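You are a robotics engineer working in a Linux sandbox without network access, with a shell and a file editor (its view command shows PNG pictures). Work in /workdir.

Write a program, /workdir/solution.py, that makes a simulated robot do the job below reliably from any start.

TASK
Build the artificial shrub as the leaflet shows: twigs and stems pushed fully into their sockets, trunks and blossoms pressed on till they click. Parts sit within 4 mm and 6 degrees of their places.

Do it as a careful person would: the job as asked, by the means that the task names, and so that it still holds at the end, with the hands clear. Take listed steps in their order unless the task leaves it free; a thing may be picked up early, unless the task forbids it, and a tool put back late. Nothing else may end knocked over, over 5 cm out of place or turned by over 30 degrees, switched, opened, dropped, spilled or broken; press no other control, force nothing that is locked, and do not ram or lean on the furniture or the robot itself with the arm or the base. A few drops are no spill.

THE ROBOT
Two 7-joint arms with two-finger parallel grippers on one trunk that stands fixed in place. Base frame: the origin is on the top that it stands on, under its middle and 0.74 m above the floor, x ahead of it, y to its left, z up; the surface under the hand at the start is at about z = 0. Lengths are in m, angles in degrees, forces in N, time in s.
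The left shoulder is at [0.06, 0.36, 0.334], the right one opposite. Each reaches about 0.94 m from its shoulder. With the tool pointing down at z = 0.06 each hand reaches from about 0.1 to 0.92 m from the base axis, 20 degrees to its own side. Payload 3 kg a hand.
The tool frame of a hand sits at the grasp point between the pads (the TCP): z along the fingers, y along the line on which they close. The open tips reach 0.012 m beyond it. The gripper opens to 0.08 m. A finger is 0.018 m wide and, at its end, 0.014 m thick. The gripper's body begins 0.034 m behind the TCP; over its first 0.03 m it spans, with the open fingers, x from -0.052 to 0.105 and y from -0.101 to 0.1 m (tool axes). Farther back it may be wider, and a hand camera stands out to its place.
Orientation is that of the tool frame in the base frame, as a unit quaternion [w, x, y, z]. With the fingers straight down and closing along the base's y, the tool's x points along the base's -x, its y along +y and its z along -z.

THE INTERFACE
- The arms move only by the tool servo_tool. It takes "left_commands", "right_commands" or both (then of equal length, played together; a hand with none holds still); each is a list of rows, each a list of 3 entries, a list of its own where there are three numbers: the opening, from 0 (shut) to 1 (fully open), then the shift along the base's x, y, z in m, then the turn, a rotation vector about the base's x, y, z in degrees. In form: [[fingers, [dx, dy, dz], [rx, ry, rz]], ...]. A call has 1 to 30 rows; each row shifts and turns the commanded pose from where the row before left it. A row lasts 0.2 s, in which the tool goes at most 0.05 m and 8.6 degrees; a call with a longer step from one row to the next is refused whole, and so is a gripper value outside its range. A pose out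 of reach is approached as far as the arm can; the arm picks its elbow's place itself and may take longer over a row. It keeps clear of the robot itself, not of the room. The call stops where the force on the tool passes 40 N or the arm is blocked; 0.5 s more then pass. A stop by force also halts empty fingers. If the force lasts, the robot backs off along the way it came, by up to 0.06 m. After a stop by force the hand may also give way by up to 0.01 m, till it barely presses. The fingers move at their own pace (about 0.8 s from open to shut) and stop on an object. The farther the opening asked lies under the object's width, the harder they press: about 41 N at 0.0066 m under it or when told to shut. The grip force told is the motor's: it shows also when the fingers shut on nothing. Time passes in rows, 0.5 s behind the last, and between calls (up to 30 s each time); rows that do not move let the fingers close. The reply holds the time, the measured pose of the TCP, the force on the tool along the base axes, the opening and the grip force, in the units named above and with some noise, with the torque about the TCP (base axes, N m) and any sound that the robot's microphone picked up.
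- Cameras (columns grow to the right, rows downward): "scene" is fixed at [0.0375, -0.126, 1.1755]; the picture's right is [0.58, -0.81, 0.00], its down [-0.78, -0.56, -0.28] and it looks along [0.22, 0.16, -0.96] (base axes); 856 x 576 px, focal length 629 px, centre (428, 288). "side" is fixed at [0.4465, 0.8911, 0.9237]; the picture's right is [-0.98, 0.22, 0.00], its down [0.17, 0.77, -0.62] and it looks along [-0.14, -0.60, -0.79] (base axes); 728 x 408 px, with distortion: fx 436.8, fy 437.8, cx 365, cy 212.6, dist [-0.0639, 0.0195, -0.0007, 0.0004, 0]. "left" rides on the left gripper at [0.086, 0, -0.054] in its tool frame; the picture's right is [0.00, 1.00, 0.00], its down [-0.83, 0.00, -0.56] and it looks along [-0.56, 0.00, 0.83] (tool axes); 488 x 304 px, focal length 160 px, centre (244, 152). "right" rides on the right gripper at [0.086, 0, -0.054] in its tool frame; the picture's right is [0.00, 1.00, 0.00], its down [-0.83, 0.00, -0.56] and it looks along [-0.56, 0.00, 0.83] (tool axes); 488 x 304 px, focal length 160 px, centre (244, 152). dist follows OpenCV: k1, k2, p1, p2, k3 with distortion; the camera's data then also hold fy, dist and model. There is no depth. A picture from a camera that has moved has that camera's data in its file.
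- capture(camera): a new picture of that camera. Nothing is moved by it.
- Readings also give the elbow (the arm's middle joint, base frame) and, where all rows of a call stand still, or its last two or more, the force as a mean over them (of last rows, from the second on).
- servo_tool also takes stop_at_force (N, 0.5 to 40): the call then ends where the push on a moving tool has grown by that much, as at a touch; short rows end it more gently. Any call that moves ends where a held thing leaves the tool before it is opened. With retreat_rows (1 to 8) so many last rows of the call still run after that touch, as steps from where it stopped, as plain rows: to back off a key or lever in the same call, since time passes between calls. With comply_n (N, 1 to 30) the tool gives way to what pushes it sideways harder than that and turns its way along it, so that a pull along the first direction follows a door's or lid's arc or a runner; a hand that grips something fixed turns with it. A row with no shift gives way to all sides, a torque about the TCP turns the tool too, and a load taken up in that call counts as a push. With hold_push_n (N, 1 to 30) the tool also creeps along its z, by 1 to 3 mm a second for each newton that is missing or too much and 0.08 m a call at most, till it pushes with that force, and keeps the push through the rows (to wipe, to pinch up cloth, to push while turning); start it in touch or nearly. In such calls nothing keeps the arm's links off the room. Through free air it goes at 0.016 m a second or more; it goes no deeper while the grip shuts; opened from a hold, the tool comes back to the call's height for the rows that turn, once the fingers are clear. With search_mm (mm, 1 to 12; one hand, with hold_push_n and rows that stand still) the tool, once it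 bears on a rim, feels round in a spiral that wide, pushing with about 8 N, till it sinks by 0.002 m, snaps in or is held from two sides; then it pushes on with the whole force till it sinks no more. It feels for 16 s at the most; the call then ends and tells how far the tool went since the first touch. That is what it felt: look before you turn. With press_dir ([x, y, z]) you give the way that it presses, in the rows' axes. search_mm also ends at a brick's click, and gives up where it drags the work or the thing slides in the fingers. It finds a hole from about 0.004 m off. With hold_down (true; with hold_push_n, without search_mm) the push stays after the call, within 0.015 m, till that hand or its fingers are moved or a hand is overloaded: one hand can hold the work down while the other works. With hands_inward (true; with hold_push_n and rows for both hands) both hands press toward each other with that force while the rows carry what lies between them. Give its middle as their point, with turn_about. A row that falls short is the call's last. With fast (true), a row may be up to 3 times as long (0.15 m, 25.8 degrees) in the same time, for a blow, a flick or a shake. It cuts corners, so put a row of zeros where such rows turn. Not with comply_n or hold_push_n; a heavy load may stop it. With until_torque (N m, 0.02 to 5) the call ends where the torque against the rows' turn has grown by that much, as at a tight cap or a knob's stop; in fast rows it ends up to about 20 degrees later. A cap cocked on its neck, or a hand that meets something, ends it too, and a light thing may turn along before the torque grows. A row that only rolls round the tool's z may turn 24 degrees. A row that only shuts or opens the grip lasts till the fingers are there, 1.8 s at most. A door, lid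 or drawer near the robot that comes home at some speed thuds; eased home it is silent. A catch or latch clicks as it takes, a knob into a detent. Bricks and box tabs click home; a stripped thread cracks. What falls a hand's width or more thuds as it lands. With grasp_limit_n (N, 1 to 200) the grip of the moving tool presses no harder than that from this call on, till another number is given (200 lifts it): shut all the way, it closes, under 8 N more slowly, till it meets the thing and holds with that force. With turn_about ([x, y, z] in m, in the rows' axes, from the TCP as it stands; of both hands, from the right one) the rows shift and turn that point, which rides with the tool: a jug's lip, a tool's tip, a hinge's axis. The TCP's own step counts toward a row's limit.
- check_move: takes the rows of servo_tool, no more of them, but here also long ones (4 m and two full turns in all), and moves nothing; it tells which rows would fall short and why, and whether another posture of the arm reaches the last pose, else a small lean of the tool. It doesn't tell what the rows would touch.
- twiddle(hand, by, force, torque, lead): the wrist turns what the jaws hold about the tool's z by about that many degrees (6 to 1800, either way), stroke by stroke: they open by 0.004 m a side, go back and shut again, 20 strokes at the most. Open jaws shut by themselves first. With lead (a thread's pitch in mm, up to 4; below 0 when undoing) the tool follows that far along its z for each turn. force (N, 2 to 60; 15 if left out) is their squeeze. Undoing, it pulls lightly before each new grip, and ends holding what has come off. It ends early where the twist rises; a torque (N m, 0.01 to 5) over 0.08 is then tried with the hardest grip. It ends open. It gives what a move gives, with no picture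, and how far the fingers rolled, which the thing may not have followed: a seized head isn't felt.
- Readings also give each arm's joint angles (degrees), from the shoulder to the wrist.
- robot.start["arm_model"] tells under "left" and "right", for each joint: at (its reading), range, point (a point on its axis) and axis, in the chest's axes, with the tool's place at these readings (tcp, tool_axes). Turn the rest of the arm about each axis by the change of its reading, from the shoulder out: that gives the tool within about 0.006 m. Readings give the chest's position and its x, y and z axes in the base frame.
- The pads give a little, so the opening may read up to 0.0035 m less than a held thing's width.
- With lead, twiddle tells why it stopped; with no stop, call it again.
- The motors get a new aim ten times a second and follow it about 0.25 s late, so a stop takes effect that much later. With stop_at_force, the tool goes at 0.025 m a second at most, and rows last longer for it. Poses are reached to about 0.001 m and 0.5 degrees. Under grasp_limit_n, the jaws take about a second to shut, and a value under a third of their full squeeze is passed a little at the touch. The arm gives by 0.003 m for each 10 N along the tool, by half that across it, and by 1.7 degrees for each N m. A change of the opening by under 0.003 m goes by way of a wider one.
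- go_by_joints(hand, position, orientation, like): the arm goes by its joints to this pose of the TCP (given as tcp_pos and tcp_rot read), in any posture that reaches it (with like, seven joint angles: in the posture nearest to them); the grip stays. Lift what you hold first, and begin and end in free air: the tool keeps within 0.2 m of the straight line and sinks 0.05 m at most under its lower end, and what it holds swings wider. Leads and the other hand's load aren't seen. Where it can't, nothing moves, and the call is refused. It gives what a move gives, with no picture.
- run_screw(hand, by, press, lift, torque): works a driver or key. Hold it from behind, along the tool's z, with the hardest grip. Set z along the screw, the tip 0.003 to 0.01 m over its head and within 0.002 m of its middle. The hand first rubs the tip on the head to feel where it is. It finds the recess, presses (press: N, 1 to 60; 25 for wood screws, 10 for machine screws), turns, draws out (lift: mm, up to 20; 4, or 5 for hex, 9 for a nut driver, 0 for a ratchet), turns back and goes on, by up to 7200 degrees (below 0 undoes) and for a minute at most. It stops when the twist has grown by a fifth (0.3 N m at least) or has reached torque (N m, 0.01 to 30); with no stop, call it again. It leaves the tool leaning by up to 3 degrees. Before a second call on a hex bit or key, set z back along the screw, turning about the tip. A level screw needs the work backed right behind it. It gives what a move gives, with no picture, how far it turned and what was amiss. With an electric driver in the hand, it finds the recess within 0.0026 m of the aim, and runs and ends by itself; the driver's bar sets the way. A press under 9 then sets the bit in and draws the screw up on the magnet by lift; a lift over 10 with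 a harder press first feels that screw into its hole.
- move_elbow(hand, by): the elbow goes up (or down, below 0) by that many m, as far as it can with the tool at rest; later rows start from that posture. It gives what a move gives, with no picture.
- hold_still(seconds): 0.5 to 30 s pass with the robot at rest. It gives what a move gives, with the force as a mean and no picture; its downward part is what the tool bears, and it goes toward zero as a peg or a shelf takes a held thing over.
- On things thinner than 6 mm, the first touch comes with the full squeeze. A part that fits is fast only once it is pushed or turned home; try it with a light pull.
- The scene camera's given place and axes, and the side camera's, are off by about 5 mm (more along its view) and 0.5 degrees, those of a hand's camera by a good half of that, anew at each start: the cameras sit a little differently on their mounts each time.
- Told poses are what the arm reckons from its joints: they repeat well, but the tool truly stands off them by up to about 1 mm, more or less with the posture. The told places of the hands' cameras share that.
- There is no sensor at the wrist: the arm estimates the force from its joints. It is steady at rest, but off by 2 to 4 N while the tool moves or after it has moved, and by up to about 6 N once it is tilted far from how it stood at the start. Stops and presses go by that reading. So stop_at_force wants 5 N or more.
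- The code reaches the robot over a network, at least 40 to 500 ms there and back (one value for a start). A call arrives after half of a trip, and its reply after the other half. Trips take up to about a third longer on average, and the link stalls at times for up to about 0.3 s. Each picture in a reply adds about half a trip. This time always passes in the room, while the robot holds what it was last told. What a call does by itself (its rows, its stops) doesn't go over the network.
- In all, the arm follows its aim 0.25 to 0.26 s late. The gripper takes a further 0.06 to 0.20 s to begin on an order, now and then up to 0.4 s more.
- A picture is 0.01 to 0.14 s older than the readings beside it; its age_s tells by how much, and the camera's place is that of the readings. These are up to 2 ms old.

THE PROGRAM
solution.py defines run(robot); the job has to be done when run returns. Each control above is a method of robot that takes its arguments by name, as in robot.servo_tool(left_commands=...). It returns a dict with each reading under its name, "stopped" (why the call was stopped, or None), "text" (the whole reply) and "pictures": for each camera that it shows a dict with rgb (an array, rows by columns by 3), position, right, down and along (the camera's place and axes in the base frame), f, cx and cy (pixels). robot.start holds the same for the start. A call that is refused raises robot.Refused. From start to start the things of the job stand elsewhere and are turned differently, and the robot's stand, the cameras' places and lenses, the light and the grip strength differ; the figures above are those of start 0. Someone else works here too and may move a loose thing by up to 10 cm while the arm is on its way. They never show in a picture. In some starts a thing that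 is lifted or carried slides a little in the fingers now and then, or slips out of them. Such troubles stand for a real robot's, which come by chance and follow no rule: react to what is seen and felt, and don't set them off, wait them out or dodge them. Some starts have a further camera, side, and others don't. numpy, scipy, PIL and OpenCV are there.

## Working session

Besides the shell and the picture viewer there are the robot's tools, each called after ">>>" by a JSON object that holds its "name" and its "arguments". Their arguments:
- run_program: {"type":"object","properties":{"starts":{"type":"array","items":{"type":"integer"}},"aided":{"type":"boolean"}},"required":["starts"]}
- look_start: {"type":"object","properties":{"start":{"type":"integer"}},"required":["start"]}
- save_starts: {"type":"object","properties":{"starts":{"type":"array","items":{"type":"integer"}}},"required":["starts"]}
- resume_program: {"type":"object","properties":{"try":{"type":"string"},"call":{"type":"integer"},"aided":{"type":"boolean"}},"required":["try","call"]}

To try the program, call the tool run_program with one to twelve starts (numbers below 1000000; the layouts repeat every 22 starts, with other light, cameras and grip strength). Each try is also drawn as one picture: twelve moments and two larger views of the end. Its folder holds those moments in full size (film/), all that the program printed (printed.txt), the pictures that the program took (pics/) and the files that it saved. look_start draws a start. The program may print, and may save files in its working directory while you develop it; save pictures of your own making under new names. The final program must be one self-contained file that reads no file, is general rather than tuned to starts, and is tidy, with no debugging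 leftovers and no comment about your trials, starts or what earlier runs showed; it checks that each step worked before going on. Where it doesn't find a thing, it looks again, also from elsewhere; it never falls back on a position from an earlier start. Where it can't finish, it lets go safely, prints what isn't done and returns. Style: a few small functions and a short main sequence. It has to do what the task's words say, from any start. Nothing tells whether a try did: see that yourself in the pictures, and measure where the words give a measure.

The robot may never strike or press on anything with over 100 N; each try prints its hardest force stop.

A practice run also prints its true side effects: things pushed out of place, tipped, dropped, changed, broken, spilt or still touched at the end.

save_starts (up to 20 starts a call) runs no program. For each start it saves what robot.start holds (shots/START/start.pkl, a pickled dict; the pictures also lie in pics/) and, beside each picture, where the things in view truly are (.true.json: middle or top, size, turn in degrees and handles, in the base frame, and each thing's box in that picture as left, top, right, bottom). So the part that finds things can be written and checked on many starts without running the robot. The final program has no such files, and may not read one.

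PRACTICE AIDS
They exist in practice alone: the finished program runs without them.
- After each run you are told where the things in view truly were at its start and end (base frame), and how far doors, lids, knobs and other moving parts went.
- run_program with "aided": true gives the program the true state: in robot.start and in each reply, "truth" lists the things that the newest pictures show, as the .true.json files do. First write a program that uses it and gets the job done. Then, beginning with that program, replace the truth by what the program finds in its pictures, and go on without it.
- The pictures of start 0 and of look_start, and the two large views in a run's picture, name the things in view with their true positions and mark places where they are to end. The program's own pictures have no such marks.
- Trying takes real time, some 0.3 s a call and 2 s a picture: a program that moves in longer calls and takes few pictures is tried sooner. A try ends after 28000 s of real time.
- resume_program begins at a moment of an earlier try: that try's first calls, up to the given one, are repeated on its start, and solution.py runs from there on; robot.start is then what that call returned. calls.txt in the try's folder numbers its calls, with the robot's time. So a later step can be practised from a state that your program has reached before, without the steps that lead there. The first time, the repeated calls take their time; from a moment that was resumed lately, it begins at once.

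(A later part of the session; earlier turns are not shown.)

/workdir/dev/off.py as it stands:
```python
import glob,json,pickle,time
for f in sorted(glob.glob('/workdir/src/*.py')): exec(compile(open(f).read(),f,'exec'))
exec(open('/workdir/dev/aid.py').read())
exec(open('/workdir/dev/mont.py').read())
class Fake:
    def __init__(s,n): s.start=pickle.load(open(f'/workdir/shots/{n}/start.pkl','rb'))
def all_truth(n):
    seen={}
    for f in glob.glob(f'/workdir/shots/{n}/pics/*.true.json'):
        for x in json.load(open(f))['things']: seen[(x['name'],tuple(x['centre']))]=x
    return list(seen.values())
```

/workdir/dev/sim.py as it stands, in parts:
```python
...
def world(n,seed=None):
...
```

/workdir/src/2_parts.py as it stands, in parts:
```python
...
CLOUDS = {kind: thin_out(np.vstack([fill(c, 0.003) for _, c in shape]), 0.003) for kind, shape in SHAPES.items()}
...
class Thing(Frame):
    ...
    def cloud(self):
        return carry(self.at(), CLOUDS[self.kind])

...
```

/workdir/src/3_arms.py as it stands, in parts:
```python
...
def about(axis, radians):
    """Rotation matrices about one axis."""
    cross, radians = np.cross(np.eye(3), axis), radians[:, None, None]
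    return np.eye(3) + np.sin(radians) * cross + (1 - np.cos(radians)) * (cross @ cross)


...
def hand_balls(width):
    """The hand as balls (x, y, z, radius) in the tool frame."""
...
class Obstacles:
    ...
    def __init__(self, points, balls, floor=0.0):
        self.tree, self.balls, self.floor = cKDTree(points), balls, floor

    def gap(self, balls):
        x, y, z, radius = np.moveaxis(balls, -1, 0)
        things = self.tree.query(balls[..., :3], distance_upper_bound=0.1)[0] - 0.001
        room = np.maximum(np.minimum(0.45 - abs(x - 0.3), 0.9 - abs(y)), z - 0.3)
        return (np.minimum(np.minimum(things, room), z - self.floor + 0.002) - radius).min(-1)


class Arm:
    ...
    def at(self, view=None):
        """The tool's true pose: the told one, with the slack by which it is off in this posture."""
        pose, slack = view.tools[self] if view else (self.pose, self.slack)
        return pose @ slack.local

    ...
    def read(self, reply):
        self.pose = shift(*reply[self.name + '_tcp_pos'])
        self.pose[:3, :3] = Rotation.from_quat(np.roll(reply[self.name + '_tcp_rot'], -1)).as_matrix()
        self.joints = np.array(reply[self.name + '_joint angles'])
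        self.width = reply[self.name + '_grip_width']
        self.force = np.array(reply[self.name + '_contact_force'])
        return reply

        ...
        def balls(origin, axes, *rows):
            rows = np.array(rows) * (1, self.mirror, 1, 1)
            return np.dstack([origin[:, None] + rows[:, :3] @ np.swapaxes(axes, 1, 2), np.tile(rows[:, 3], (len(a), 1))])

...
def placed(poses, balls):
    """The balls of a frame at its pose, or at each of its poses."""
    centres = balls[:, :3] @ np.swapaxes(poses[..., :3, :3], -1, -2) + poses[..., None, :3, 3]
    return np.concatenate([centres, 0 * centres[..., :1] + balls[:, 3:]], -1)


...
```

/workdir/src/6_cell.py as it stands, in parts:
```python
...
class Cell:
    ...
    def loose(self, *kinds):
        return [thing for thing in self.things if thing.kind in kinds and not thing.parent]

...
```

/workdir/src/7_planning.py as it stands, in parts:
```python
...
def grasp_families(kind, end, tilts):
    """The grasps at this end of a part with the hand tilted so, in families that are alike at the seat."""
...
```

```bash
cd /workdir && cat src/6_*.py src/7_*.py
```

```text
# ---------------------------------------------------------------- looking round

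PARK = np.array([-80.0, -20, 0, 115, 0, 85, 0])
SURVEY = (0.55, 0.1), (0.36, 0.1), (0.17, 0.1), (0.36, 0.34), (0.55, 0.34), (0.55, 0.58), (0.36, 0.58), (0.17, 0.62)
ABOVE_ALL = 0.265
DIRECTIONS = np.array([(turn(Z, heading) @ turn(Y, -rise))[:3, 0] for rise in (48, 60, 72, 84) for heading in range(0, 360, 20)])
# How far a thing may be off, in mm and degrees: one that stands on the table, one that only slides on it, one in its seat.
STANDING = (4, 4, 0.01), (0.001, 0.001, 4)
SLIDING = (4, 4, 0.01), (0.001, 0.001, 0.2)
SEATED = (0.5, 0.5, 1), (3, 3, 5)


def aimed(eye, target, roll):
    """Pose of a camera at the eye that looks at the target."""
    along = unit(target - eye)
    right = unit(np.cross(along, Z + 0.001 * X))
    pose = shift(*eye)
    pose[:3, :3] = np.c_[right, np.cross(along, right), along]
    return pose @ turn(Z, roll)


def turn_to_slot(planter, views):
    """Turn the planter till its slot runs the way that the edges on the boss do, and covers the dark patch there."""
    def light(pose):
        slot = carry(pose, fill(SLOT, 0.001))[None]
        return sum(sample(view.logs, view.project(slot)[0]).mean() for view in views)

    grid, vote = np.mgrid[-0.012:0.012:0.00025, -0.012:0.012:0.00025], 0
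    top = carry(planter.at(), np.dstack([*grid, np.full(grid[0].shape, SLOT[0, 2])]))
    for view in views:
        patch = cv2.GaussianBlur(sample(np.exp(view.logs), view.project(top)[0]).mean(2), (0, 0), 2)
        slopes = np.dstack(np.gradient(patch))[np.hypot(*grid) < 0.009] @ (1, 1j)
        accord = np.average(np.exp(4j * np.angle(slopes)), weights=abs(slopes) ** 2 + 1e-9)
        vote += accord * abs(accord) ** 5
    planter.local = min((planter.local @ turn(Z, np.degrees(np.angle(vote)) / 4 + spin) for spin in (0, 90)), key=light)
    log('slot', np.degrees(np.arctan2(*planter.local[1::-1, 0])))  #dbg


class Cell:
    """The robot and all that it knows of the things on its table."""

    def __init__(self, robot):
        self.robot, self.things, self.views, self.cleared = robot, [], [], False
        self.arms = [Arm(robot, 'left'), Arm(robot, 'right')]

    def other(self, arm):
        return self.arms[arm is self.arms[0]]

    def all(self, kind):
        return [thing for thing in self.things if thing.kind == kind]

    def loose(self, *kinds):
        return [thing for thing in self.things if thing.kind in kinds and not thing.parent]

    def missing(self, kinds):
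        return [kind for kind in kinds for _ in range(STOCK[kind] - len(self.all(kind)))]

    def obstacles(self, arm, without=None, also=(), floor=0.0, other_stays=False):
        """What the arm has to keep clear of. The other arm counts as parked, unless it stays or holds something."""
        other = self.other(arm)
        clouds = [thing.cloud() for thing in [*self.things, *also] if thing not in (without, arm.load)]
        balls = other.all_balls(other.joints if other_stays or other.load else PARK, berth=0.036)
        return Obstacles(np.vstack(clouds + [-Z]), np.vstack([POLE + (0, 0, 0, 0.009), balls]), floor)

    def snap(self, arm):
        reply = self.robot.capture(camera=arm.name)
        view = View(reply['pictures'][arm.name], arm, self.arms)
        keep(self, view, reply)  #dbg
        return view

    def park(self, arm):
        if not arm.load and np.abs(arm.joints - PARK).max() > 12:
            arm.travel(PARK, self.obstacles(arm, floor=0 if self.things else ABOVE_ALL, other_stays=True))

    def look_from(self, arm, eyes, target, obstacles, dip=14):
        """A view of the target from the first of the eyes that the hand's camera gets to, or None."""
        patience = 4
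        for eye in eyes:
            poses = [aimed(eye, target, roll) @ turn(X, -dip) @ inverse(arm.camera.local) for roll in range(0, 360, 45)]
            plan = cheapest(arm.plan([pose], arm.own_balls(), obstacles, 0.012) for pose in poses) if patience else None
            if plan:
                try:
                    arm.travel(plan.posture, obstacles, effort=300)
                    return self.snap(arm)
                except NoWay:
                    log('  look: no way')  #dbg
                    patience -= 1
        return None

    def look_round(self, target, distance):
        """Views of a place from above and from different sides, by each hand."""
        views = []
        for arm in self.arms[::-1]:
            self.park(self.other(arm))
            obstacles, directions = self.obstacles(arm), DIRECTIONS
            for _ in range(3):
                directions = sorted(directions, key=lambda d: angle(d, arm.camera.at()[:3, 3] - target))
                views.append(self.look_from(arm, [target + distance * d for d in directions], target, obstacles))
                directions = [d for d in directions if angle(d, arm.camera.at()[:3, 3] - target) > 45]
        return list(filter(None, views))

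    def fly_over(self):
        """Views of the whole table from above, each time from somewhat different places."""
        self.views, stray = [], 0.05 if self.things else 0.02
        for arm in self.arms:
            if not self.things:
                arm.glide(shift(z=max(ABOVE_ALL + 0.095 - arm.pose[2, 3], 0)) @ arm.pose)
            elif arm.pose[2, 3] < ABOVE_ALL + 0.095:
                self.park(arm)
        for arm in self.arms:
            self.park(self.other(arm))
            side, views, obstacles = np.sign(arm.shoulder[1]), [], self.obstacles(arm, floor=ABOVE_ALL)
            for x, y in SURVEY[::int(side)] + RANDOM.uniform(-stray, stray, (len(SURVEY), 2)):
                target = np.array([0.6 * x + 0.13, side * (0.7 * y + 0.1), 0])
                views.append(self.look_from(arm, [np.array([x, side * y, z]) for z in (0.41, 0.5)], target, obstacles, 0))
            if not any(views):
                raise Trouble(f'the {arm.name} hand gets no view of the table')
            self.views += filter(None, views)
            arm.grey = np.median(np.vstack([view.table_logs() for view in views if view]), axis=0)

    def find(self, *kinds):
        if self.missing(kinds):
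            self.things += Volume(self.views, self.things).pick_out(self.missing(kinds))

    def find_planter(self):
        """Find the planter. If it was moved, what is built on it has moved along."""
        if not self.all('planter'):
            self.find('planter')
            if not self.all('planter'):
                raise Trouble('the planter is not to be seen')
            return self.calibrate(self.views, (7, 5, 4, 3, 2))
        planter = self.all('planter')[0]
        if settle(nearest(self.views, planter), planter, self.things, spread=SLIDING) < 0.45:
            for found in Volume(self.views, []).pick_out(['planter']):
                planter.local = shift(*found.local[:2, 3] - planter.local[:2, 3]) @ planter.local
            settle(nearest(self.views, planter), planter, self.things, spins_of(planter), STANDING)

    def calibrate(self, views, reaches):
        """Find how the cameras sit on the hands, from how the things look in the views."""
        free = {thing: STANDING if thing.stands() else (3, 5) for thing in self.loose(*STOCK) if thing.kind != 'leaflet'}
        share = fit(views, list(free), self.things, {**free, **{arm.camera: (5, 0.4) for arm in self.arms}}, reaches)
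        log('calibrated %.2f' % share, *[(arm.camera.local[:3, 3] * 1000).round(1) for arm in self.arms])  #dbg

    def check_seats(self):
        """Note which parts have come out of their seats, in part or altogether."""
        for thing in [thing for thing in self.things if thing.seat]:
            before = thing.local
            share = settle(nearest(self.views, thing), thing, self.things, spins_of(thing) * (thing.kind in LEAFY), SEATED)
            log('  seat', thing.kind, '%.2f' % share, (twist_of(inverse(thing.home) @ thing.local) * ([1000] * 3 + [57] * 3)).round(1))  #dbg
            if share > CLEAR and thing.kind in LEAFY and not thing.is_home() and thing.with_riders(self.things) == [thing]:
                thing.loosen()
            elif share < PLAIN and thing in self.things and (strays := Volume(self.views, self.things).pick_out([thing.kind])):
                self.things = [other for other in self.things if other not in thing.with_riders(self.things)] + strays
            elif share < CLEAR or thing.kind not in LEAFY:
                thing.local = before

    def survey(self):
        """Look over the table: check what is known, and find what is not."""
        self.fly_over()
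        self.find_planter()
        for thing in self.loose(*STOCK.keys() - {'planter', 'leaflet'}):
            if settle(nearest(self.views, thing), thing, self.things, spread=STANDING if thing.stands() else (4, 6)) < 0.5:
                self.things.remove(thing)
        self.check_seats()
        self.find('twig', 'ring', 'stem', 'blossom')
        self.find('twig block', 'stem block', 'trunk block', 'lower', 'upper', 'leaflet')
        if open_seats(self.things, 'lower'):
            planter = self.all('planter')[0]
            close = self.look_round(carry(planter.at(), SLOT.mean(0)), 0.17)
            self.calibrate(self.views + close, (3, 2, 2))
            turn_to_slot(planter, close)


# ---------------------------------------------------------------- planning

Grasp = namedtuple('Grasp', 'pose width cost')
Pick = namedtuple('Pick', 'cost thing arm grasp posture seat', defaults=[None])
ALL_ROUND, ACROSS, ALONG = range(0, 360, 15), (0, 180), (90, 270)
# Where each part may be held: the height, how far the TCP stays short of the axis, the headings, and the width there.
# By its top a part can be put in. One that can only be reached at its foot is passed to the other hand.
HANDLES = {
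    'top': {'ring': [(0.018, 0, ALL_ROUND, 0.055)],
            'lower': [(0.095, 0, ALONG, 0.0206), (0.103, 0.003, ACROSS, 0.0176)],
            'twig': [(0.133, 0, ALONG, 0.0235), (0.137, 0, ALONG, 0.027)],
            'upper': [(0.07, 0, ALL_ROUND, 0.015), (0.074, 0.005, ALL_ROUND, 0.015)],
            'stem': [(0.081, 0, ALL_ROUND, 0.01), (0.081, 0.005, ALL_ROUND, 0.01)],
            'blossom': [(0.019, 0, ALL_ROUND, 0.044)]},
    'foot': {'ring': [],
             'lower': [(0.027, 0.003, ALL_ROUND, 0.022), (0.01, 0.004, ACROSS, 0.008), (0.01, 0.004, ALONG, 0.013)],
             'twig': [(0.032, 0.004, ALL_ROUND, 0.012)],
             'upper': [(0.026, 0.005, ALL_ROUND, 0.018)],
             'stem': [(0.032, 0.005, ALL_ROUND, 0.012)],
             'blossom': [(0.001, 0.004, ALL_ROUND, 0.023)]}}
# The handles with the tilts of the hand against the part's axis, in the order in which they are tried.
BY_TOP = [('top', tilts) for tilts in ((0, 15), (30,), (45,), (60,))]
ANYHOW = BY_TOP + [('foot', (90, 105, 120)), ('foot', (135, 150, 165, 180)), ('top', (75, 90)), ('foot', (45, 60, 75))]
EXTRA_OPENING, APPROACH, RUN_UP, MARGIN = 0.02, 0.055, 0.03, 0.003


def backed(pose, distance):
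    return pose @ shift(z=-distance)


def bulk(kind, pose):
    """How wide the part is where the fingers pass on their way to this grasp."""
    x, y, z = carry(inverse(pose), CLOUDS[kind]).T
    return 2 * abs(y[(abs(x) < 0.0105) & (z < 0.0125)]).max()


@functools.cache
def grasp_families(kind, end, tilts):
    """The grasps at this end of a part with the hand tilted so, in families that are alike at the seat."""
    families = {}
    for rank, (height, short, headings, width) in enumerate(HANDLES[end][kind]):
        def pose_at(heading, tilt):
            return backed(shift(z=height) @ turn(Z, heading) @ DOWN @ turn(Y, tilt), short)

        balls, handle = hand_balls(width), bulk(kind, pose_at(headings[0], 0)) if end == 'top' else width
        for heading, tilt in itertools.product(headings, {*tilts, *np.negative(tilts)} - {-180}):
            pose = pose_at(heading, tilt)
            body = placed(pose, balls[balls[:, 2] < -0.03])
            if bulk(kind, pose) < handle + 0.004 and gap_between(body, part_balls(kind)) > -0.002:
                key = rank, tilt, heading % 180 * (kind in KEYED and end == 'top')
                families.setdefault(key, []).append(Grasp(pose, width, abs(tilt) / 50 * (end == 'top') + rank))
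    return list(families.values())


def way_up(thing):
    """The shift that frees a part from where it stands."""
    pose = thing.at()
    in_hole = thing.sunk or pose[2, 3] > 0.004 and pose[2, 2] > 0.9
    return shift(*(0.028 * pose[:3, 2] if in_hole else 0.012 * Z))


def best_pick(arm, thing, family, obstacles):
    """The best way to take a part with a grasp of this family, or None."""
    tools = thing.at() @ np.array([grasp.pose for grasp in family])
    balls, picks = hand_balls(family[0].width + EXTRA_OPENING), []
    room = obstacles.gap(placed(tools, balls))
    for i in np.argsort(-room + RANDOM.uniform(0, 0.004, len(tools))):
        tool, grasp = tools[i], family[i]
        if len(picks) == 4 or room[i] < MARGIN or any(a is arm and np.abs(g.pose - grasp.pose).max() < 0.2 for a, g in thing.tried):
            continue
        away = backed(way_up(thing) @ tool, APPROACH)
        plan = arm.plan([backed(tool, APPROACH), tool, way_up(thing) @ tool, away], balls, obstacles, MARGIN)
        if plan and obstacles.gap(placed(away @ inverse(grasp.pose), part_balls(thing.kind))) > 0:
            picks.append(Pick(plan.cost + grasp.cost, thing, arm, grasp, plan.posture))
    return cheapest(picks)


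def easiest_pick(cell, thing, tiers, arms=None, also=()):
    """A way to take a part with a grasp of the first tier that has one, or None."""
    obstacles = {arm: cell.obstacles(arm, thing, also) for arm in arms or cell.arms}
    picks = (cheapest(best_pick(arm, thing, family, obstacles[arm]) for arm in obstacles
                      for family in grasp_families(thing.kind, *tier)) for tier in tiers)
    return next(filter(None, picks), None)


def place_plan(arm, kind, seat, grasp, obstacles, margin=MARGIN):
    """The best way to put a part that is held so into its seat, tagged with the part's spin, or None."""
    depth, balls, plans = JOINTS[kind].depth, hand_balls(grasp.width + EXTRA_OPENING), []
    for spin in ACROSS if kind in KEYED else ALL_ROUND:
        poses = [seat.at() @ turn(Z, spin) @ shift(z=z) @ grasp.pose for z in (depth + RUN_UP, depth, 0)]
        plans.append(arm.plan(poses + [backed(poses[-1], APPROACH)], balls, obstacles, margin - 0.003 * (kind == 'ring'), spin))
    return cheapest(plans)


def choose(cell, things, tiers=BY_TOP):
    """The pick and seat for the next step, with the hand as little tilted as can be.

    Where there is a choice of parts, the hardest seat comes first.
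    """
    kind = things[0].kind
    seats, found = open_seats(cell.things, kind), []
    obstacles = {(arm, thing): cell.obstacles(arm, thing) for arm in cell.arms for thing in things}
    for tier in tiers:
        options = {seat: [] for seat in seats}
        for arm, family in itertools.product(cell.arms, grasp_families(kind, *tier) if seats else ()):
            pick = cheapest(best_pick(arm, thing, family, obstacles[arm, thing]) for thing in things)
            for seat in seats if pick else ():
                if plan := place_plan(arm, kind, seat, pick.grasp, obstacles[arm, pick.thing]):
                    options[seat].append(pick._replace(cost=pick.cost + plan.cost, seat=seat))
        found += [cheapest(options[seat]) for seat in seats if options[seat]]
        seats = [seat for seat in seats if not options[seat]]
    return max(found, key=lambda pick: pick.cost, default=None)


def hemmed_in(cell):
    """The loose parts that would be hard to get at beside the finished shrub."""
    middle = cell.all('planter')[0].at()[:3, 3]
    ghosts = [Thing(ghost.kind, ghost.at() @ turn(Z, spin) @ np.diag((1.2, 1.2, 1.1, 1)))
              for ghost in yet_to_come(cell.things) for spin in (0, 45, 90)]
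    near = [thing for thing in cell.loose(*PARTS) if np.linalg.norm(thing.at()[:3, 3] - middle) < 0.3]
    return [thing for thing in near if not easiest_pick(cell, thing, BY_TOP[:2], also=ghosts)
            and (easiest_pick(cell, thing, BY_TOP[:2]) or not easiest_pick(cell, thing, BY_TOP[2:], also=ghosts))]


def free_spots(cell, arm):
    """Places on the table with room round them, the best first."""
    middle = cell.all('planter')[0].at()[:3, 3]
    spots = np.mgrid[0.12:0.6:0.04, -0.48:0.5:0.04].reshape(2, -1).T + (0, middle[1])
    points = np.vstack([thing.cloud() for thing in cell.things + yet_to_come(cell.things) if thing is not arm.load])
    room = cKDTree(points[:, :2]).query(spots)[0]
    for foot in [a.shoulder for a in cell.arms] + [POLE[0]]:
        room = np.minimum(room, np.linalg.norm(spots - foot[:2], axis=1) - 0.13)
    merit = np.minimum(room, 0.11) - 0.1 * np.linalg.norm(spots - middle[:2], axis=1)
    return [spots[i] for i in np.argsort(-merit)[:30] if room[i] > 0.05]


def aside_plans(cell, arm):
    """Ways to set the load down on the table, tagged with the tool's pose: upright, else with the hand pointing down."""
    obstacles, spots, balls = cell.obstacles(arm), free_spots(cell, arm), hand_balls(arm.width + EXTRA_OPENING)
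    lowest = min(carry(DOWN @ arm.held(), CORNERS[arm.load.kind])[:, 2].min(), -0.016)
    for tool, spot in itertools.product((inverse(arm.held()), shift(z=-lowest) @ DOWN), spots):
        tools = [shift(*spot) @ turn(Z, spin) @ tool for spin in ALL_ROUND[::2]]
        if plan := cheapest(arm.plan([shift(z=RUN_UP) @ t, t, backed(t, APPROACH)], balls, obstacles, MARGIN, t) for t in tools):
            yield plan


def offer_plans(cell, arm):
    """Ways to hold the load out toward the other arm, high over the table, the best first."""
    obstacles, side = cell.obstacles(arm), np.sign(arm.shoulder[1])
    poses = [shift(0.42, 0, 0.42) @ turn(X, side * lean) @ turn(Z, spin) for lean in (50, 90) for spin in ALL_ROUND[::3]]
    plans = [arm.plan([pose @ inverse(arm.held())], arm.own_balls(), obstacles, 0.03) for pose in poses]
    return sorted(filter(None, plans), key=lambda plan: plan.cost)
```

```bash
cd /workdir && cat src/8_*.py; cat dev/b.sh; cat dev/hooks.py; cat dev/sim.py
```

```text
# ---------------------------------------------------------------- handling

SQUEEZE = {'ring': 15, 'blossom': 20}
CLICK_FORCE = {'lower': 22, 'upper': 22, 'blossom': 8}
TOUCH_FORCE = 4.5
# Offsets at which a joint is tried: in mm toward the hand's camera and across, and a turn in degrees.
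PROBES = ((0, 0, 0), (1.2, 0, 0), (-1.2, 0, 0), (0, 1.1, 0), (0, -1.1, 0), (0.6, 0, 2.5), (-0.6, 0, -2.5), (2.4, 0, 0),
          (-2.4, 0, 0), (1.4, 1.6, 0), (-1.4, -1.6, 0), (1.4, -1.6, 0), (-1.4, 1.6, 0))
# How far, in mm and degrees, each thing may be off its place on the shrub, and a part off its place in the fingers.
LEEWAY = {'planter': ((1, 1, 0.01), (0.01, 0.01, 0.2)), 'lower': (0.15, 0.15), 'upper': (0.15, 0.15), 'stem': (0.3, 3)}
IN_HAND = (0.2, 0.2, 0.2), (0.5, 1, 1)
# How a part may have slid in the fingers, in the tool frame.
SLIDES = ([turn(Y, degrees) for degrees in (12, -12, 25, -25, 40, -40)] + [turn(Z, degrees) for degrees in (20, -20)]
          + [shift(x, 0, z) for x, z in ((0, 0.007), (0, 0.014), (0, -0.007), (0.007, 0), (-0.007, 0))])


def look_at_loose(cell, views, thing):
    if settle(views, thing, cell.things, spread=((2, 2, 0.3), (0.5, 0.5, 3)) if thing.stands() else (1.5, 2)) < PLAIN:
        raise Trouble(f'the {thing.kind} is not where it was')
    check(cell, thing, 'loose')  #dbg


def look_at_load(cell, arm):
    """A view of the load, which may have slid in the fingers or out of them."""
    view, thing = cell.snap(arm), arm.load
    before, thing.local, arm.grip.local = thing.local, arm.held(), np.eye(4)
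    guesses = [slide @ thing.local for slide in SLIDES]
    if arm.width < 0.003 or settle([view], thing, cell.things, guesses, (2, 3), enough=0.38) < PLAIN:
        thing.local = before
        raise Trouble(f'the {thing.kind} is not in the fingers as it was')
    slid = twist_of(thing.local @ inverse(before))
    log('  in hand', (slid * ([1000] * 3 + [57] * 3)).round(1))  #dbg
    check(cell, thing, 'held')  #dbg
    if np.linalg.norm(slid[:3]) < 0.002 and np.linalg.norm(slid[3:]) < 0.06:
        thing.local = before
    return view


def look_at_seated(cell, arm, thing):
    share = settle([cell.snap(arm)], thing, cell.things, spins_of(thing) * (thing.kind in LEAFY), SEATED)
    log('  seated %.2f' % share, (twist_of(inverse(thing.home) @ thing.local) * ([1000] * 3 + [57] * 3)).round(1))  #dbg
    check(cell, thing, 'seated')  #dbg
    if share < PLAIN or not thing.is_home():
        thing.local = thing.home
        raise Trouble(f'the {thing.kind} is not seen in its seat')


def pick_up(cell, pick):
    """Take a part from where it stands, or from the other hand."""
    _, thing, arm, grasp, posture, _ = pick
    other = cell.other(arm)
    log('PICK', thing.kind, thing.at()[:3, 3].round(3), arm.name, 'tilt %.0f' % np.degrees(np.arctan2(-grasp.pose[2, 0], -grasp.pose[2, 2])), 'h %.0f' % (1000 * grasp.pose[2, 3]), 'cost %.1f' % pick.cost, pick.seat and pick.seat.at()[:3, 2].round(1))  #dbg
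    cell.park(other)
    arm.set_fingers(grasp.width + EXTRA_OPENING)
    thing.tried.append((arm, grasp))
    arm.travel(posture, cell.obstacles(arm))
    views = [cell.snap(arm)]
    look_at_loose(cell, views, thing)
    arm.glide(backed(thing.at() @ grasp.pose, 0.04))
    arm.glide(thing.at() @ grasp.pose, 0.012)
    look_at_loose(cell, views + [cell.snap(arm)], thing)
    arm.set_fingers(0, grasp_limit_n=SQUEEZE.get(thing.kind, 40))
    log('  width', arm.width, 'F', arm.force)  #dbg
    if abs(arm.width - grasp.width) > 0.005:
        raise Trouble(f'the fingers did not close on the {thing.kind} as they should')
    lifted, held = way_up(thing) @ arm.at(), inverse(arm.at()) @ thing.at()
    thing.local = shift(y=-(held @ grasp.pose)[1, 3]) @ held
    thing.parent, thing.sunk, arm.load, arm.grip.local = arm.grip, 0, thing, np.eye(4)
    if other.load:
        let_go(other)
        cell.park(other)
    else:
        arm.glide(lifted, 0.008)
        arm.glide(backed(lifted, APPROACH), 0.02)
    look_at_load(cell, arm)


def let_go(arm):
    """Open the fingers and draw the hand back."""
    if arm.load and arm.load.parent is arm.grip:
        arm.load.loosen()
    arm.load = None
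    arm.set_fingers(arm.width + EXTRA_OPENING)
    arm.glide(backed(arm.at(), APPROACH), 0.015)


def measure(cell, views, arm, seat):
    """Find where the load and its seat are."""
    hosts = [frame for frame, _ in seat.parent.chain()]
    free = {arm.grip: IN_HAND, **{host: LEEWAY[host.kind] for host in hosts}}
    share = fit(views, [arm.load] + hosts, cell.things, free, (4, 3, 2, 2))
    offset = inverse(seat.at()) @ arm.load.at()  #dbg
    log('  measured %.2f' % share, (offset[:3, 3] * 1000).round(1), 'tilt %.1f' % angle(offset[:3, 2], Z), 'grip', (twist_of(arm.grip.local) * ([1000] * 3 + [57] * 3)).round(1))  #dbg
    check(cell, arm.load, 'measured', views, seat.parent)  #dbg
    if share < PLAIN:
        raise Trouble(f'the {arm.load.kind} and its seat are not seen well')


def height_over(seat, thing):
    return (inverse(seat.at()) @ thing.at())[2, 3]


def press_home(arm, seat):
    """Push the load along its seat's axis, step by step. Tells whether it went all the way, and clicked if it should."""
    kind, inward, force_before = arm.load.kind, -seat.at()[:3, 2], arm.force
    depth, told = JOINTS[kind].depth, height_over(seat, arm.load) - arm.lag() @ inward
    for goal in [depth - 0.001, depth - 0.003, depth - 0.005, *np.arange(0.003, -0.012, -0.0015)]:
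        clicked = 'snap' in arm.servo(inward * (told - goal), rows=int((told - goal) / 0.0025) + 1)['text']
        force = max((force_before - arm.force) @ inward, STIFFNESS * arm.lag() @ inward)
        told, height = goal, height_over(seat, arm.load)
        log('    push to %.1f F %.1f lag %.1f' % (height * 1000, (force_before - arm.force) @ inward, 1000 * arm.lag() @ inward))  #dbg
        if clicked or force > (CLICK_FORCE.get(kind, TOUCH_FORCE) if height < 0.004 else TOUCH_FORCE) or height < -0.004:
            break
    log('  ended at %.1f' % (height * 1000), 'F %.1f' % force, clicked)  #dbg
    return clicked if kind in CLICK_FORCE else abs(height) < 0.004 and force > TOUCH_FORCE


def put_in(cell, arm, seat):
    """Bring the load to its seat, line it up by sight, and push it home; feel round for the hole if it is missed."""
    thing, depth, obstacles = arm.load, JOINTS[arm.load.kind].depth, cell.obstacles(arm)
    plan = place_plan(arm, thing.kind, seat, Grasp(inverse(arm.held()), arm.width, 0), obstacles, MARGIN - 0.003)
    if not plan:
        raise Trouble(f'the {thing.kind} cannot be brought to its seat as it is held')

    def line_up(gap, probe=(0, 0, 0)):
        pose = seat.at() @ turn(Z, plan.tag + probe[2]) @ shift(z=depth + gap)
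        toward_camera = np.degrees(np.arctan2(*carry(inverse(pose), arm.camera.at()[:3, 3])[1::-1]))
        arm.glide(pose @ shift(*carry(turn(Z, toward_camera), (*probe[:2], 0)) / 1000) @ inverse(arm.held()), 0.012)

    arm.travel(plan.posture, obstacles)
    views = [look_at_load(cell, arm)]
    if settle(views, cell.all('planter')[0], cell.things, spread=SLIDING, enough=0) < PLAIN:
        raise Trouble('the planter is not where it was')
    for gap in (0.012, 0.004):
        measure(cell, views, arm, seat)
        line_up(gap)
        views.append(cell.snap(arm))
    for probe in PROBES:
        measure(cell, views, arm, seat)
        line_up(0.003, probe)
        if press_home(arm, seat):
            thing.mount(seat, plan.tag)
            let_go(arm)
            return look_at_seated(cell, arm, thing)
        arm.glide(shift(*seat.at()[:3, 2] * (depth + 0.005 - height_over(seat, thing))) @ arm.at(), 0.004)
        views = [look_at_load(cell, arm)]
    line_up(RUN_UP)
    raise Trouble(f'the {thing.kind} does not go home')


def set_aside(cell, arm, suits=lambda thing: True):
    """Set the load down on a free spot of the table, one that suits if there is any."""
    thing, plans = arm.load, list(itertools.islice(aside_plans(cell, arm), 12))
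    if not plans:
        raise Trouble(f'there is no place to set the {thing.kind} down')
    plan = next((plan for plan in plans if suits(Thing(thing.kind, plan.tag @ arm.held()))), plans[0])
    log('ASIDE', thing.kind, (plan.tag @ arm.held())[:3, 2:].T.round(3).tolist(), len(plans))  #dbg
    arm.travel(plan.posture, cell.obstacles(arm))
    arm.glide(shift(z=RUN_UP - 0.005) @ plan.tag)
    arm.servo((plan.tag[2, 3] - 0.001 - arm.pose[2, 3]) * Z, rows=12, stop_at_force=8)
    thing.tried, thing.moves = [], thing.moves + 1
    let_go(arm)
    look_at_loose(cell, [cell.snap(arm)], thing)


def hand_over(cell, giver):
    """Pass the load to the other hand, which takes it by its top. Returns that hand's arm."""
    thing, taker = giver.load, cell.other(giver)
    for plan in offer_plans(cell, giver)[:5]:
        giver.travel(plan.posture, cell.obstacles(giver))
        look_at_load(cell, giver)
        if pick := easiest_pick(cell, thing, BY_TOP[:2], [taker]):
            pick_up(cell, pick)
            return taker
    raise Trouble(f'the {thing.kind} cannot be passed to the other hand')


def move_aside(cell, thing, suits=lambda thing: True):
    """Stand a loose part on a free spot. Tells whether it could be got at."""
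    pick = easiest_pick(cell, thing, ANYHOW)
    if pick:
        pick_up(cell, pick)
        by_foot = pick.grasp.pose[2, 3] < HANDLES['top'][thing.kind][0][0] - 0.01
        set_aside(cell, hand_over(cell, pick.arm) if by_foot else pick.arm, suits)
    return bool(pick)


# ---------------------------------------------------------------- the job

SETBACKS = 16


def make_way(cell, wanted):
    """Give a part that cannot be taken straight to its seat a better place, or else a neighbour that is in the way."""
    def distance(thing):
        return min(np.linalg.norm((thing.at() - other.at())[:3, 3]) for other in wanted)

    def suits(moved):
        return moved.kind != wanted[0].kind or choose(cell, [moved], BY_TOP[:2])

    for thing in sorted(cell.loose(*PARTS), key=lambda thing: distance(thing) + 0.1 * thing.moves):
        if distance(thing) < 0.2 and thing.moves < 4 and move_aside(cell, thing, suits):
            return
    for thing in wanted:
        thing.tried = []
    raise Trouble(f'no {wanted[0].kind} can be got at')


def add_part(cell, kind):
    """Put the next part of this kind on the shrub, or do what has to come before that."""
    if kind == 'twig' and not cell.cleared:
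        for thing in hemmed_in(cell):
            move_aside(cell, thing)
        cell.cleared = True
    parts = cell.loose(kind)
    if not parts:
        raise Trouble(f'no loose {kind} is to be seen')
    pick = choose(cell, parts)
    if not pick:
        return make_way(cell, parts)
    pick_up(cell, pick)
    put_in(cell, pick.arm, pick.seat)


def empty_hands(cell):
    """Set down what the hands still hold, and open fingers that have closed on something else."""
    for arm in sorted(cell.arms, key=lambda arm: bool(arm.load)):
        if arm.load and arm.width > 0.003:
            cell.park(cell.other(arm))
            set_aside(cell, arm)
        elif arm.load:
            cell.things.remove(arm.load)
            arm.load = None
            arm.set_fingers(EXTRA_OPENING)
        elif not arm.opening:
            let_go(arm)


def still_to_do(cell):
    """The kinds of the parts that the shrub lacks, in the leaflet's order."""
    return [ghost.kind for ghost in yet_to_come(cell.things)] if cell.things else list(PARTS)


def build(cell):
    """Go through the leaflet's steps. Look over everything before that, after it, and after each setback."""
    for setbacks in range(SETBACKS):
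        try:
            empty_hands(cell)
            cell.survey()
            if not still_to_do(cell):
                return
            if cell.missing(PARTS) and setbacks < 2:
                raise Trouble(f'no {cell.missing(PARTS)[0]} is to be seen')
            for _ in range(30):
                if still_to_do(cell):
                    checkpoint(cell)  #dbg
                    add_part(cell, still_to_do(cell)[0])
        except Trouble as trouble:
            print(f'Setback: {trouble}.')


def stand_clear(cell):
    try:
        empty_hands(cell)
        for arm in sorted(cell.arms, key=lambda arm: arm.pose[2, 3]):
            cell.park(arm)
    except Trouble as trouble:
        print(f'The hands stay where they are: {trouble}.')
        for arm in cell.arms:
            arm.set_fingers(arm.width + EXTRA_OPENING, stop_at_force=40)


def run(robot):
    cell = restore(robot)  #dbg
    build(cell)
    stand_clear(cell)
    print(f'Not put on: {", ".join(still_to_do(cell))}.' if still_to_do(cell) else 'The shrub is built.')
#!/bin/bash
# dev build; optional: run folder and checkpoint number to resume from, then extra files
cd /workdir; cat src/*.py dev/aid.py dev/hooks.py > solution.py
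if [ -n "$1" ] && [ "$1" != - ]; then python3 - "$1" "$2" <<'P'
import sys,zlib,base64,pickle
b=open('/workdir/runs/%s/ck%02d.pkl'%(sys.argv[1],int(sys.argv[2])),'rb').read()
open('/workdir/solution.py','a').write('RESUME=%r\n'%base64.b64encode(zlib.compress(b))); print('resume at call',pickle.loads(b)['calls'])
P
fi
shift; shift; [ -n "$1" ] && cat "$@" >> solution.py
python3 -c "import ast;ast.parse(open('solution.py').read())"
# ---- development hooks
import os, io, base64, zlib
KIND2={**KIND,**{k:k for k in('twig block','stem block','trunk block','leaflet')}}
STATE={'n':0,'truth':[],'calls':0,'ck':0}
class Counter:
    def __init__(s,robot): s.r=robot; s.start=robot.start; s.Refused=robot.Refused
    def __getattr__(s,name):
        f=getattr(s.r,name)
        def g(**k):
            STATE['calls']+=1; rep=f(**k)
            t=extra_text(rep)
            if name!='capture' and name!='check_move' and ('heard' in t or rep.get('stopped') or 'reach' in t): log('      reply',name,t[:200])
            return rep
        return g
def keep(cell,view,reply):
    view.truth=reply.get('truth',[]); STATE['truth']=view.truth; STATE['last']=view; STATE['n']+=1; view.n=STATE['n']
def true_of(thing,truth):
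    c=thing.at()[:3,3]+thing.at()[:3,2]*HEIGHT.get(thing.kind,0)/2
    t=min((t for t in truth if KIND2.get(t['name'])==thing.kind),key=lambda t:np.linalg.norm(t['centre']-c),default=None)
    return '' if not t else '%s err %s tilt %.0f/%d'%(thing.kind,((c-t['centre'])*1000).round(1),angle(thing.at()[:3,2],Z),t['tilt'])
def overlay2(v,wanted,things,centre,half=50,k=4):
    c=v.project(centre)[0]; o=np.round(np.clip(c,0,v.size)-half); M=np.array([[k,0,-k*(o[0]-.5)-.5],[0,k,-k*(o[1]-.5)-.5]])
    im=cv2.warpAffine((255*(v.image[...,::-1]/255)**.55).astype(np.uint8),M,(2*half*k,)*2,flags=cv2.INTER_CUBIC)
    for th,col,ol in v.outlines(wanted,things):
        for p in v.project(carry(th.at(v),ol[:,:3]))[0]: cv2.circle(im,tuple(((p-o)*k).astype(int)),1,(255,255,0) if th is wanted[0] else (0,255,255),-1)
    return im
def check(cell,thing,tag,views=None,host=None):
    views=(views or [STATE['last']])[-2:]; truth=[t for v in views for t in v.truth]
    if truth: log('      ',tag,true_of(thing,truth),'|',true_of(host,truth) if host else '')
    ims=[overlay2(v,[thing]+([host] if host else []),cell.things,thing.at(v)[:3,3]+thing.at(v)[:3,2]*(.012 if host else HEIGHT[thing.kind]/2),*((50,4) if host else(100,2))) for v in views]
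    cv2.imwrite('v%03d_%s.jpg'%(STATE['n'],thing.kind),np.hstack(ims))
def state_of(cell):
    grips=[a.grip for a in cell.arms]
    ix=lambda p:None if p is None else ('arm',grips.index(p)) if p in grips else cell.things.index(p)
    return dict(things=[(t.kind,t.local,ix(t.parent),t.sunk,t.seat and [i for i,s in enumerate(JOINTS[t.kind][1]) if s is t.seat.local][0],t.home,t.moves) for t in cell.things],cleared=cell.cleared,
        arms=[(a.camera.local,a.grey,a.opening) for a in cell.arms],model=cell.robot.start['arm_model'],chest=cell.robot.start['chest position'],calls=STATE['calls'],n=STATE['n'],ck=STATE['ck'],joints=[a.joints for a in cell.arms])
def checkpoint(cell):
    STATE['ck']+=1; pickle.dump(state_of(cell),open('ck%02d.pkl'%STATE['ck'],'wb')); log('CHECKPOINT',STATE['ck'],'call',STATE['calls'])
    if STATE['ck']==1: log('things',len(cell.things),'missing',cell.missing(STOCK))
RESUME=None
def restore(robot):
    robot=Counter(robot)
    if not RESUME: return Cell(robot)
    return rebuild(robot,pickle.loads(zlib.decompress(base64.b64decode(RESUME))))
def rebuild(robot,S):
    pic=dict(position=[0,0,0],right=X,down=Y,along=Z)
    robot.start={**robot.start,'arm_model':S['model'],'chest position':S['chest'],'pictures':dict(left=pic,right=pic)}; cell=Cell(robot); STATE.update(calls=S['calls'],n=S['n'],ck=S['ck']-1)
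    for a,(c,g,o) in zip(cell.arms,S['arms']): a.camera.local,a.grey,a.opening=c,g,o
    cell.things=[Thing(k,l) for k,l,*_ in S['things']]
    cell.cleared=S['cleared']; cell.survey=lambda:delattr(cell,'survey')
    for t,(k,l,p,sunk,seat,home,moves) in zip(cell.things,S['things']):
        t.parent=None if p is None else cell.arms[p[1]].grip if isinstance(p,tuple) else cell.things[p]; t.sunk,t.home,t.moves=sunk,home,moves
        if isinstance(p,tuple): cell.arms[p[1]].load=t
        if seat is not None: t.seat=Frame(JOINTS[k][1][seat],t.parent)
    return cell
# kinematic stand-in: python3 dev/sim.py [-v] [-r seed] layouts...
exec(open('/workdir/dev/off.py').read())
import sys,traceback
L=load('/workdir/dev/layouts.pkl'); LOG=[]; VERB='-v' in sys.argv
def log(*a):
    LOG.append(a)
    if VERB and not str(a[0]).startswith(('    push','  measured','  in hand','  seated','  shrub','  ended','  width')): print('%4.0f'%(time.time()-T0),*a,flush=True)
def check(*a,**k): pass
checkpoint=check
def settle(*a,**k): return 1
fit=settle
class Sim:
    Refused=KeyError
    def __init__(s,n): s.start=Fake(n).start; s.hops=0; s.worst=1; s.path=0
    def reply(s,arm,q,text=''):
        T=arm.body(q)[0][0]; n=arm.name; w=arm.opening*.08 if arm.opening else arm.grasp_width
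        return {n+'_tcp_pos':T[:3,3],n+'_tcp_rot':np.roll(Rotation.from_matrix(T[:3,:3]).as_quat(),1),n+'_joint angles':q,n+'_grip_width':w,n+'_contact_force':0*Z,'stopped':None,'text':text}
    def go_by_joints(s,hand,position,orientation,like):
        arm=s.cell.arms[hand=='right']; s.hops+=1; s.path+=joint_distance(arm.joints,np.array(like)); return s.reply(arm,np.array(like))
    def servo_tool(s,**k):
        arm=s.cell.arms['right_commands' in k]; q=arm.joints.copy()
        for _ in range(25):
            T=arm.body(np.vstack([q,q+np.eye(7)*.1]))[0]; f=lambda a,b:np.r_[(b-a)[:3,3],np.radians(rotation_between(a,b))*.3]
            e=f(T[0],arm.aim)
            if np.abs(e).max()<1e-5: break
            J=np.array([f(T[0],t) for t in T[1:]]).T/.1; d=J.T@np.linalg.solve(J@J.T+1e-8*np.eye(6),e); q=np.clip(q+d*min(1,8/np.abs(d).max()),arm.low-[0,0,0,0,0,35,0],arm.high)
        return s.reply(arm,q)
def press_home(arm,seat):
    arm.servo(-seat.at()[:3,2]*(inverse(seat.at())@arm.load.at())[2,3]); return True
_pick=pick_up
def pick_up(cell,pick): pick.arm.grasp_width=pick.grasp.width; _pick(cell,pick)
Cell.snap=lambda s,a:None
Cell.survey=lambda s:None
LYING=[]
def rests(kind):
    from scipy.spatial import ConvexHull
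    h=ConvexHull(CORNERS[kind]); c=CLOUDS[kind].mean(0); out=[]
    for tri,eq in zip(h.points[h.simplices],h.equations):
        p=c-eq[:3]*(c@eq[:3]+eq[3]); w=np.linalg.lstsq(np.vstack([tri.T,np.ones(3)]),np.r_[p,1],rcond=None)[0]
        if w.min()>-.02 and eq[2]>-.95:
            T=np.eye(4); T[:3,:3]=Rotation.align_vectors([-Z],[eq[:3]])[0].as_matrix(); m=carry(T,CORNERS[kind]); out.append(shift(*-carry(T,c)[:2],-m[:,2].min())@T)
    if kind=='blossom': out+=[shift(z=.028)@DOWN]*len(out)
    return out
def topple(cell,g):
    for kind in LYING:
        t=cell.loose(kind)[g.integers(len(cell.loose(kind)))]; tree=cKDTree(np.vstack([o.cloud() for o in cell.things if o is not t])[:,:2]); R=rests(kind); c=t.local[:2,3]
        for i in range(500):
            p=c+g.normal(0,.03+i/2000,2); t.local=shift(*p)@turn(Z,g.uniform(0,360))@R[g.integers(len(R))]
            if tree.query(t.cloud()[:,:2])[0].min()>.01 and .08<p[0]<.6 and min(np.linalg.norm(p-c) for c in((.04,.36),(.04,-.36),(-.03,0)))>.16: break
def world(n,seed=None):
    r=Sim(n); cell=r.cell=Cell(r); cell.things=[Thing(k,p.copy()) for k,p in L[n]]
    for a in cell.arms: a.joints=PARK.copy(); a.aim=a.pose=a.body(PARK)[0][0]
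    cell.things=[t for i,t in enumerate(cell.things) if sum(o.kind==t.kind for o in cell.things[:i])<STOCK[t.kind]]
    if seed:
        g=np.random.default_rng(seed*100+n)
        for t in cell.loose(*PARTS):
            if abs(t.local[2,3])>.004 or t.local[2,2]<.99: continue
            tree=cKDTree(np.vstack([o.cloud() for o in cell.things if o is not t])[:,:2]); old=t.local
            for _ in range(50):
                t.local=shift(*g.uniform(-.07,.07,2))@old@turn(Z,g.uniform(0,360)); p=t.local[:2,3]
                if tree.query(t.cloud()[:,:2])[0].min()>.025 and .04<p[0]<.6 and min(np.linalg.norm(p-c) for c in((.04,.36),(.04,-.36),(-.03,0)))>.13: break
            else: t.local=old
    topple(cell,np.random.default_rng((seed or 0)*100+n))
    return cell
def job(n,seed=None):
    global SETBACKS
    SETBACKS=5; cell=world(n,seed); t0=time.time(); LOG.clear(); build(cell)
    try:
        for a in cell.arms: cell.park(a)
    except Trouble as t: print('PARK',t)
    out=[('%s%s%s%s'%(a[1][:2],a[3][0].upper(),a[4][5:],'f'*(int(a[5][2:])<HANDLES['top'][a[1]][0][0]*1000-10)) if a[0]=='PICK' else '>aside' if a[0]=='ASIDE' else '(r%d)'%a[1]) for a in LOG if a[0] in('PICK','ASIDE','  route')]
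    print(n,'FAIL' if still_to_do(cell) else 'ok','%.0fs hops %d path %.0f'%(time.time()-t0,cell.robot.hops,cell.robot.path),*out,flush=True)
if __name__=='__main__':
    args=[a for a in sys.argv[1:] if a!='-v']; seed=None
    if args[0]=='-r': seed=int(args[1]); args=args[2:]
    if args[0]=='-l': LYING[:]=args[1].split(','); args=args[2:]
    for n in args: job(int(n),seed)
```

```bash
cd /workdir && export OMP_NUM_THREADS=1 OPENBLAS_NUM_THREADS=1; cat tmp/simB.txt | tail -3 | cut -c1-250; cat dev/off.py; cat > tmp/kd.py <<'E'
import sys; sys.argv=['x']
__name__='x'
exec(open('/workdir/dev/sim.py').read())
cell=world(0); arm=cell.arms[0]
pts=np.vstack([t.cloud() for t in cell.things]); print(len(pts),{k:len(v) for k,v in CLOUDS.items()})
tw=cell.loose('stem')[0]; fam=grasp_families('stem','top',(0,15))[0]
tools=tw.at()@np.array([g.pose for g in fam]); B=placed(tools,hand_balls(.03)); print(B.shape)
ref=None
for name,kw in (('def',{}),('unbal',dict(balanced_tree=False)),('unbal,nc',dict(balanced_tree=False,compact_nodes=False)),('leaf64',dict(leafsize=64,balanced_tree=False))):
    t=time.time(); T=cKDTree(pts,**kw); tb=time.time()-t
    for eps in (0,.05,.1,.2):
        t=time.time(); d=T.query(B[...,:3],distance_upper_bound=.1,eps=eps)[0]; tq=time.time()-t
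        if ref is None: ref=d
        g=lambda d:(d-B[...,3]).min(-1)
        print(name,eps,'build %.3f q %.4f'%(tb,tq),'err',np.abs(g(d)-g(ref)).max().round(5))
E
python3 tmp/kd.py
```

```text
Setback: no lower can be got at.
Setback: no lower can be got at.
20 FAIL 15s hops 15 path 9 riR-15 (r63) upR0 >aside
import glob,json,pickle,time
for f in sorted(glob.glob('/workdir/src/*.py')): exec(compile(open(f).read(),f,'exec'))
exec(open('/workdir/dev/aid.py').read())
exec(open('/workdir/dev/mont.py').read())
class Fake:
    def __init__(s,n): s.start=pickle.load(open(f'/workdir/shots/{n}/start.pkl','rb'))
def all_truth(n):
    seen={}
    for f in glob.glob(f'/workdir/shots/{n}/pics/*.true.json'):
        for x in json.load(open(f))['things']: seen[(x['name'],tuple(x['centre']))]=x
    return list(seen.values())
94237 {'planter': 12143, 'ring': 1308, 'lower': 2562, 'upper': 1344, 'twig': 2093, 'stem': 737, 'blossom': 984, 'twig block': 17594, 'stem block': 12523, 'trunk block': 14262, 'leaflet': 18966}
(24, 59, 4)
def 0 build 0.024 q 0.0119 err 0.0
def 0.05 build 0.024 q 0.0103 err 0.0
def 0.1 build 0.024 q 0.0084 err 0.0
def 0.2 build 0.024 q 0.0072 err 0.0
unbal 0 build 0.016 q 0.0075 err 0.0
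unbal 0.05 build 0.016 q 0.0070 err 0.0
unbal 0.1 build 0.016 q 0.0061 err 0.0
unbal 0.2 build 0.016 q 0.0048 err 0.00018
unbal,nc 0 build 0.012 q 0.0024 err 0.0
unbal,nc 0.05 build 0.012 q 0.0017 err 0.0
unbal,nc 0.1 build 0.012 q 0.0014 err 0.0
unbal,nc 0.2 build 0.012 q 0.0011 err 0.0
leaf64 0 build 0.013 q 0.0054 err 0.0
leaf64 0.05 build 0.013 q 0.0047 err 0.0
leaf64 0.1 build 0.013 q 0.0041 err 0.0
leaf64 0.2 build 0.013 q 0.0035 err 0.00018
```

```bash
cd /workdir && export OMP_NUM_THREADS=1 OPENBLAS_NUM_THREADS=1; pkill -f dev/sim.py; python3 - <<'E'
import re
p='src/3_arms.py'; s=open(p).read()
s=s.replace("self.tree, self.balls, self.floor = cKDTree(points), balls, floor","self.tree, self.balls, self.floor = cKDTree(points, compact_nodes=False, balanced_tree=False), balls, floor")
s=s.replace("self.tree.query(balls[..., :3], distance_upper_bound=0.1)[0]","self.tree.query(balls[..., :3], eps=0.05, distance_upper_bound=0.1)[0]")
s=s.replace("""    cross, radians = np.cross(np.eye(3), axis), radians[:, None, None]
""","""    (x, y, z), radians = axis, radians[:, None, None]
    cross = np.array([(0, -z, y), (z, 0, -x), (-y, x, 0)])
""")
open(p,'w').write(s)
import numpy as np
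a=np.array([1.,2,3]); print(np.cross(np.eye(3),a))
E
(python3 -m cProfile -s tottime dev/sim.py 0 | head -30 | cut -c1-200) & (timeout 280 python3 dev/sim.py -v 11 > tmp/s11.txt; tail -40 tmp/s11.txt | cut -c1-200); wait
```

```text
[[ 0. -3.  2.]
 [ 3.  0. -1.]
 [-2.  1.  0.]]
   1 PICK ring [ 0.164 -0.252  0.   ] left tilt 15 h 18 cost 1.1 [0. 0. 1.]
   1 PICK lower [0.177 0.526 0.   ] left tilt -30 h 95 cost 1.0 [0. 0. 1.]
   2   route 62
   5 PICK twig [0.14  0.154 0.   ] right tilt 0 h 133 cost -0.2 None
   6 ASIDE twig [[0.0, -0.0, 1.0], [0.56, 0.11, 0.0]] 12
   7 PICK stem [0.296 0.005 0.001] right tilt 0 h 81 cost -0.1 None
   7 ASIDE stem [[-0.0, -0.0, 1.0], [0.32, -0.09, 0.0]] 12
  12 PICK twig [0.56 0.11 0.  ] left tilt -15 h 133 cost -0.2 [-0.   0.9  0.5]
  16 PICK twig [0.509 0.275 0.   ] right tilt 15 h 133 cost -0.0 [-0.8  0.   0.6]
  19 PICK twig [0.573 0.459 0.   ] left tilt 0 h 133 cost -0.4 [ 0.  -0.9  0.5]
  20 PICK twig [0.33 0.58 0.  ] left tilt 0 h 133 cost -0.1 [0.8 0.  0.6]
  22 PICK upper [0.317 0.423 0.   ] left tilt -15 h 70 cost 0.5 [0. 0. 1.]
  23   route 93
  27 PICK stem [ 0.32 -0.09  0.  ] left tilt -15 h 81 cost 0.0 [-0.   0.7  0.7]
  31 PICK stem [ 0.421 -0.161  0.011] right tilt 0 h 81 cost -0.4 [0. 0. 1.]
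  33 PICK stem [ 0.346 -0.305  0.001] left tilt 0 h 81 cost -0.4 [-0.  -0.7  0.7]
  36 PICK blossom [ 0.209 -0.09   0.   ] left tilt 15 h 19 cost 0.4 [-0.   0.7  0.7]
  40 PICK blossom [0.179 0.001 0.   ] left tilt 0 h 19 cost -0.0 [-0.  -0.7  0.7]
  41 PICK blossom [ 0.038 -0.091  0.001] left tilt 15 h 19 cost 0.0 [0. 0. 1.]
11 ok 41s hops 109 path 54 riL15 loL-30 (r62) twR0 >aside stR0 >aside twL-15 twR15 twL0 twL0 upL-15 (r93) stL-15 stR0 stL0 blL15 blL0 blL15
0 ok 51s hops 122 path 57 riR-15 twL-15 >aside loL-75 >aside loL-15 twR15 >aside stR0 >aside twR15 twL-15 twL0 twL15 upR0 stL-15 stL0 stL15 (r63) blL15 blR15 (r107) blR-45
         21562053 function calls (21495603 primitive calls) in 57.077 seconds

   Ordered by: internal time

   ncalls  tottime  percall  cumtime  percall filename:lineno(function)
    31779    9.322    0.000   10.835    0.000 3_arms.py:59(gap)
    43956    8.691    0.000    9.865    0.000 3_arms.py:46(gap_between)
     7341    5.322    0.001    5.322    0.001 {method 'argsort' of 'numpy.ndarray' objects}
   434427    4.235    0.000    4.235    0.000 {method 'reduce' of 'numpy.ufunc' objects}
    25899    3.816    0.000   12.652    0.000 3_arms.py:97(postures)
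   244438    3.735    0.000    4.674    0.000 3_arms.py:13(about)
   224878    3.036    0.000    4.277    0.000 _index_tricks_impl.py:344(__getitem__)
     8554    1.286    0.000   36.170    0.004 3_arms.py:185(plan)
   108444    1.283    0.000    3.451    0.000 3_arms.py:141(balls)
  1927911    1.044    0.000    1.044    0.000 {built-in method numpy.array}
      129    0.959    0.007    1.792    0.014 3_arms.py:56(__init__)
    18074    0.907    0.000    7.875    0.000 3_arms.py:127(body)
   162666    0.830    0.000    1.486    0.000 _shape_base_impl.py:1211(tile)
   342205    0.647    0.000    0.876    0.000 _twodim_base_impl.py:176(eye)
    10779    0.552    0.000   23.463    0.002 3_arms.py:173(gaps)
    22411    0.525    0.000    0.571    0.000 3_arms.py:342(placed)
   108444    0.354    0.000    0.709    0.000 _shape_base_impl.py:676(dstack)
  2272823    0.340    0.000    0.347    0.000 {built-in method builtins.isinstance}
    20754    0.335    0.000    0.402    0.000 1_geometry.py:40(turn)
  1922226    0.330    0.000    0.330    0.000 {method 'append' of 'list' objects}
    86688    0.317    0.000    0.556    0.000 shape_base.py:295(hstack)
   172543    0.316    0.000    1.986    0.000 3_arms.py:114(<genexpr>)
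      506    0.294    0.001    5.639    0.011 _arraysetops_impl.py:348(_unique1d)
   301207    0.248    0.000    0.926    0.000 fromnumeric.py:51(_wrapfunc)
```

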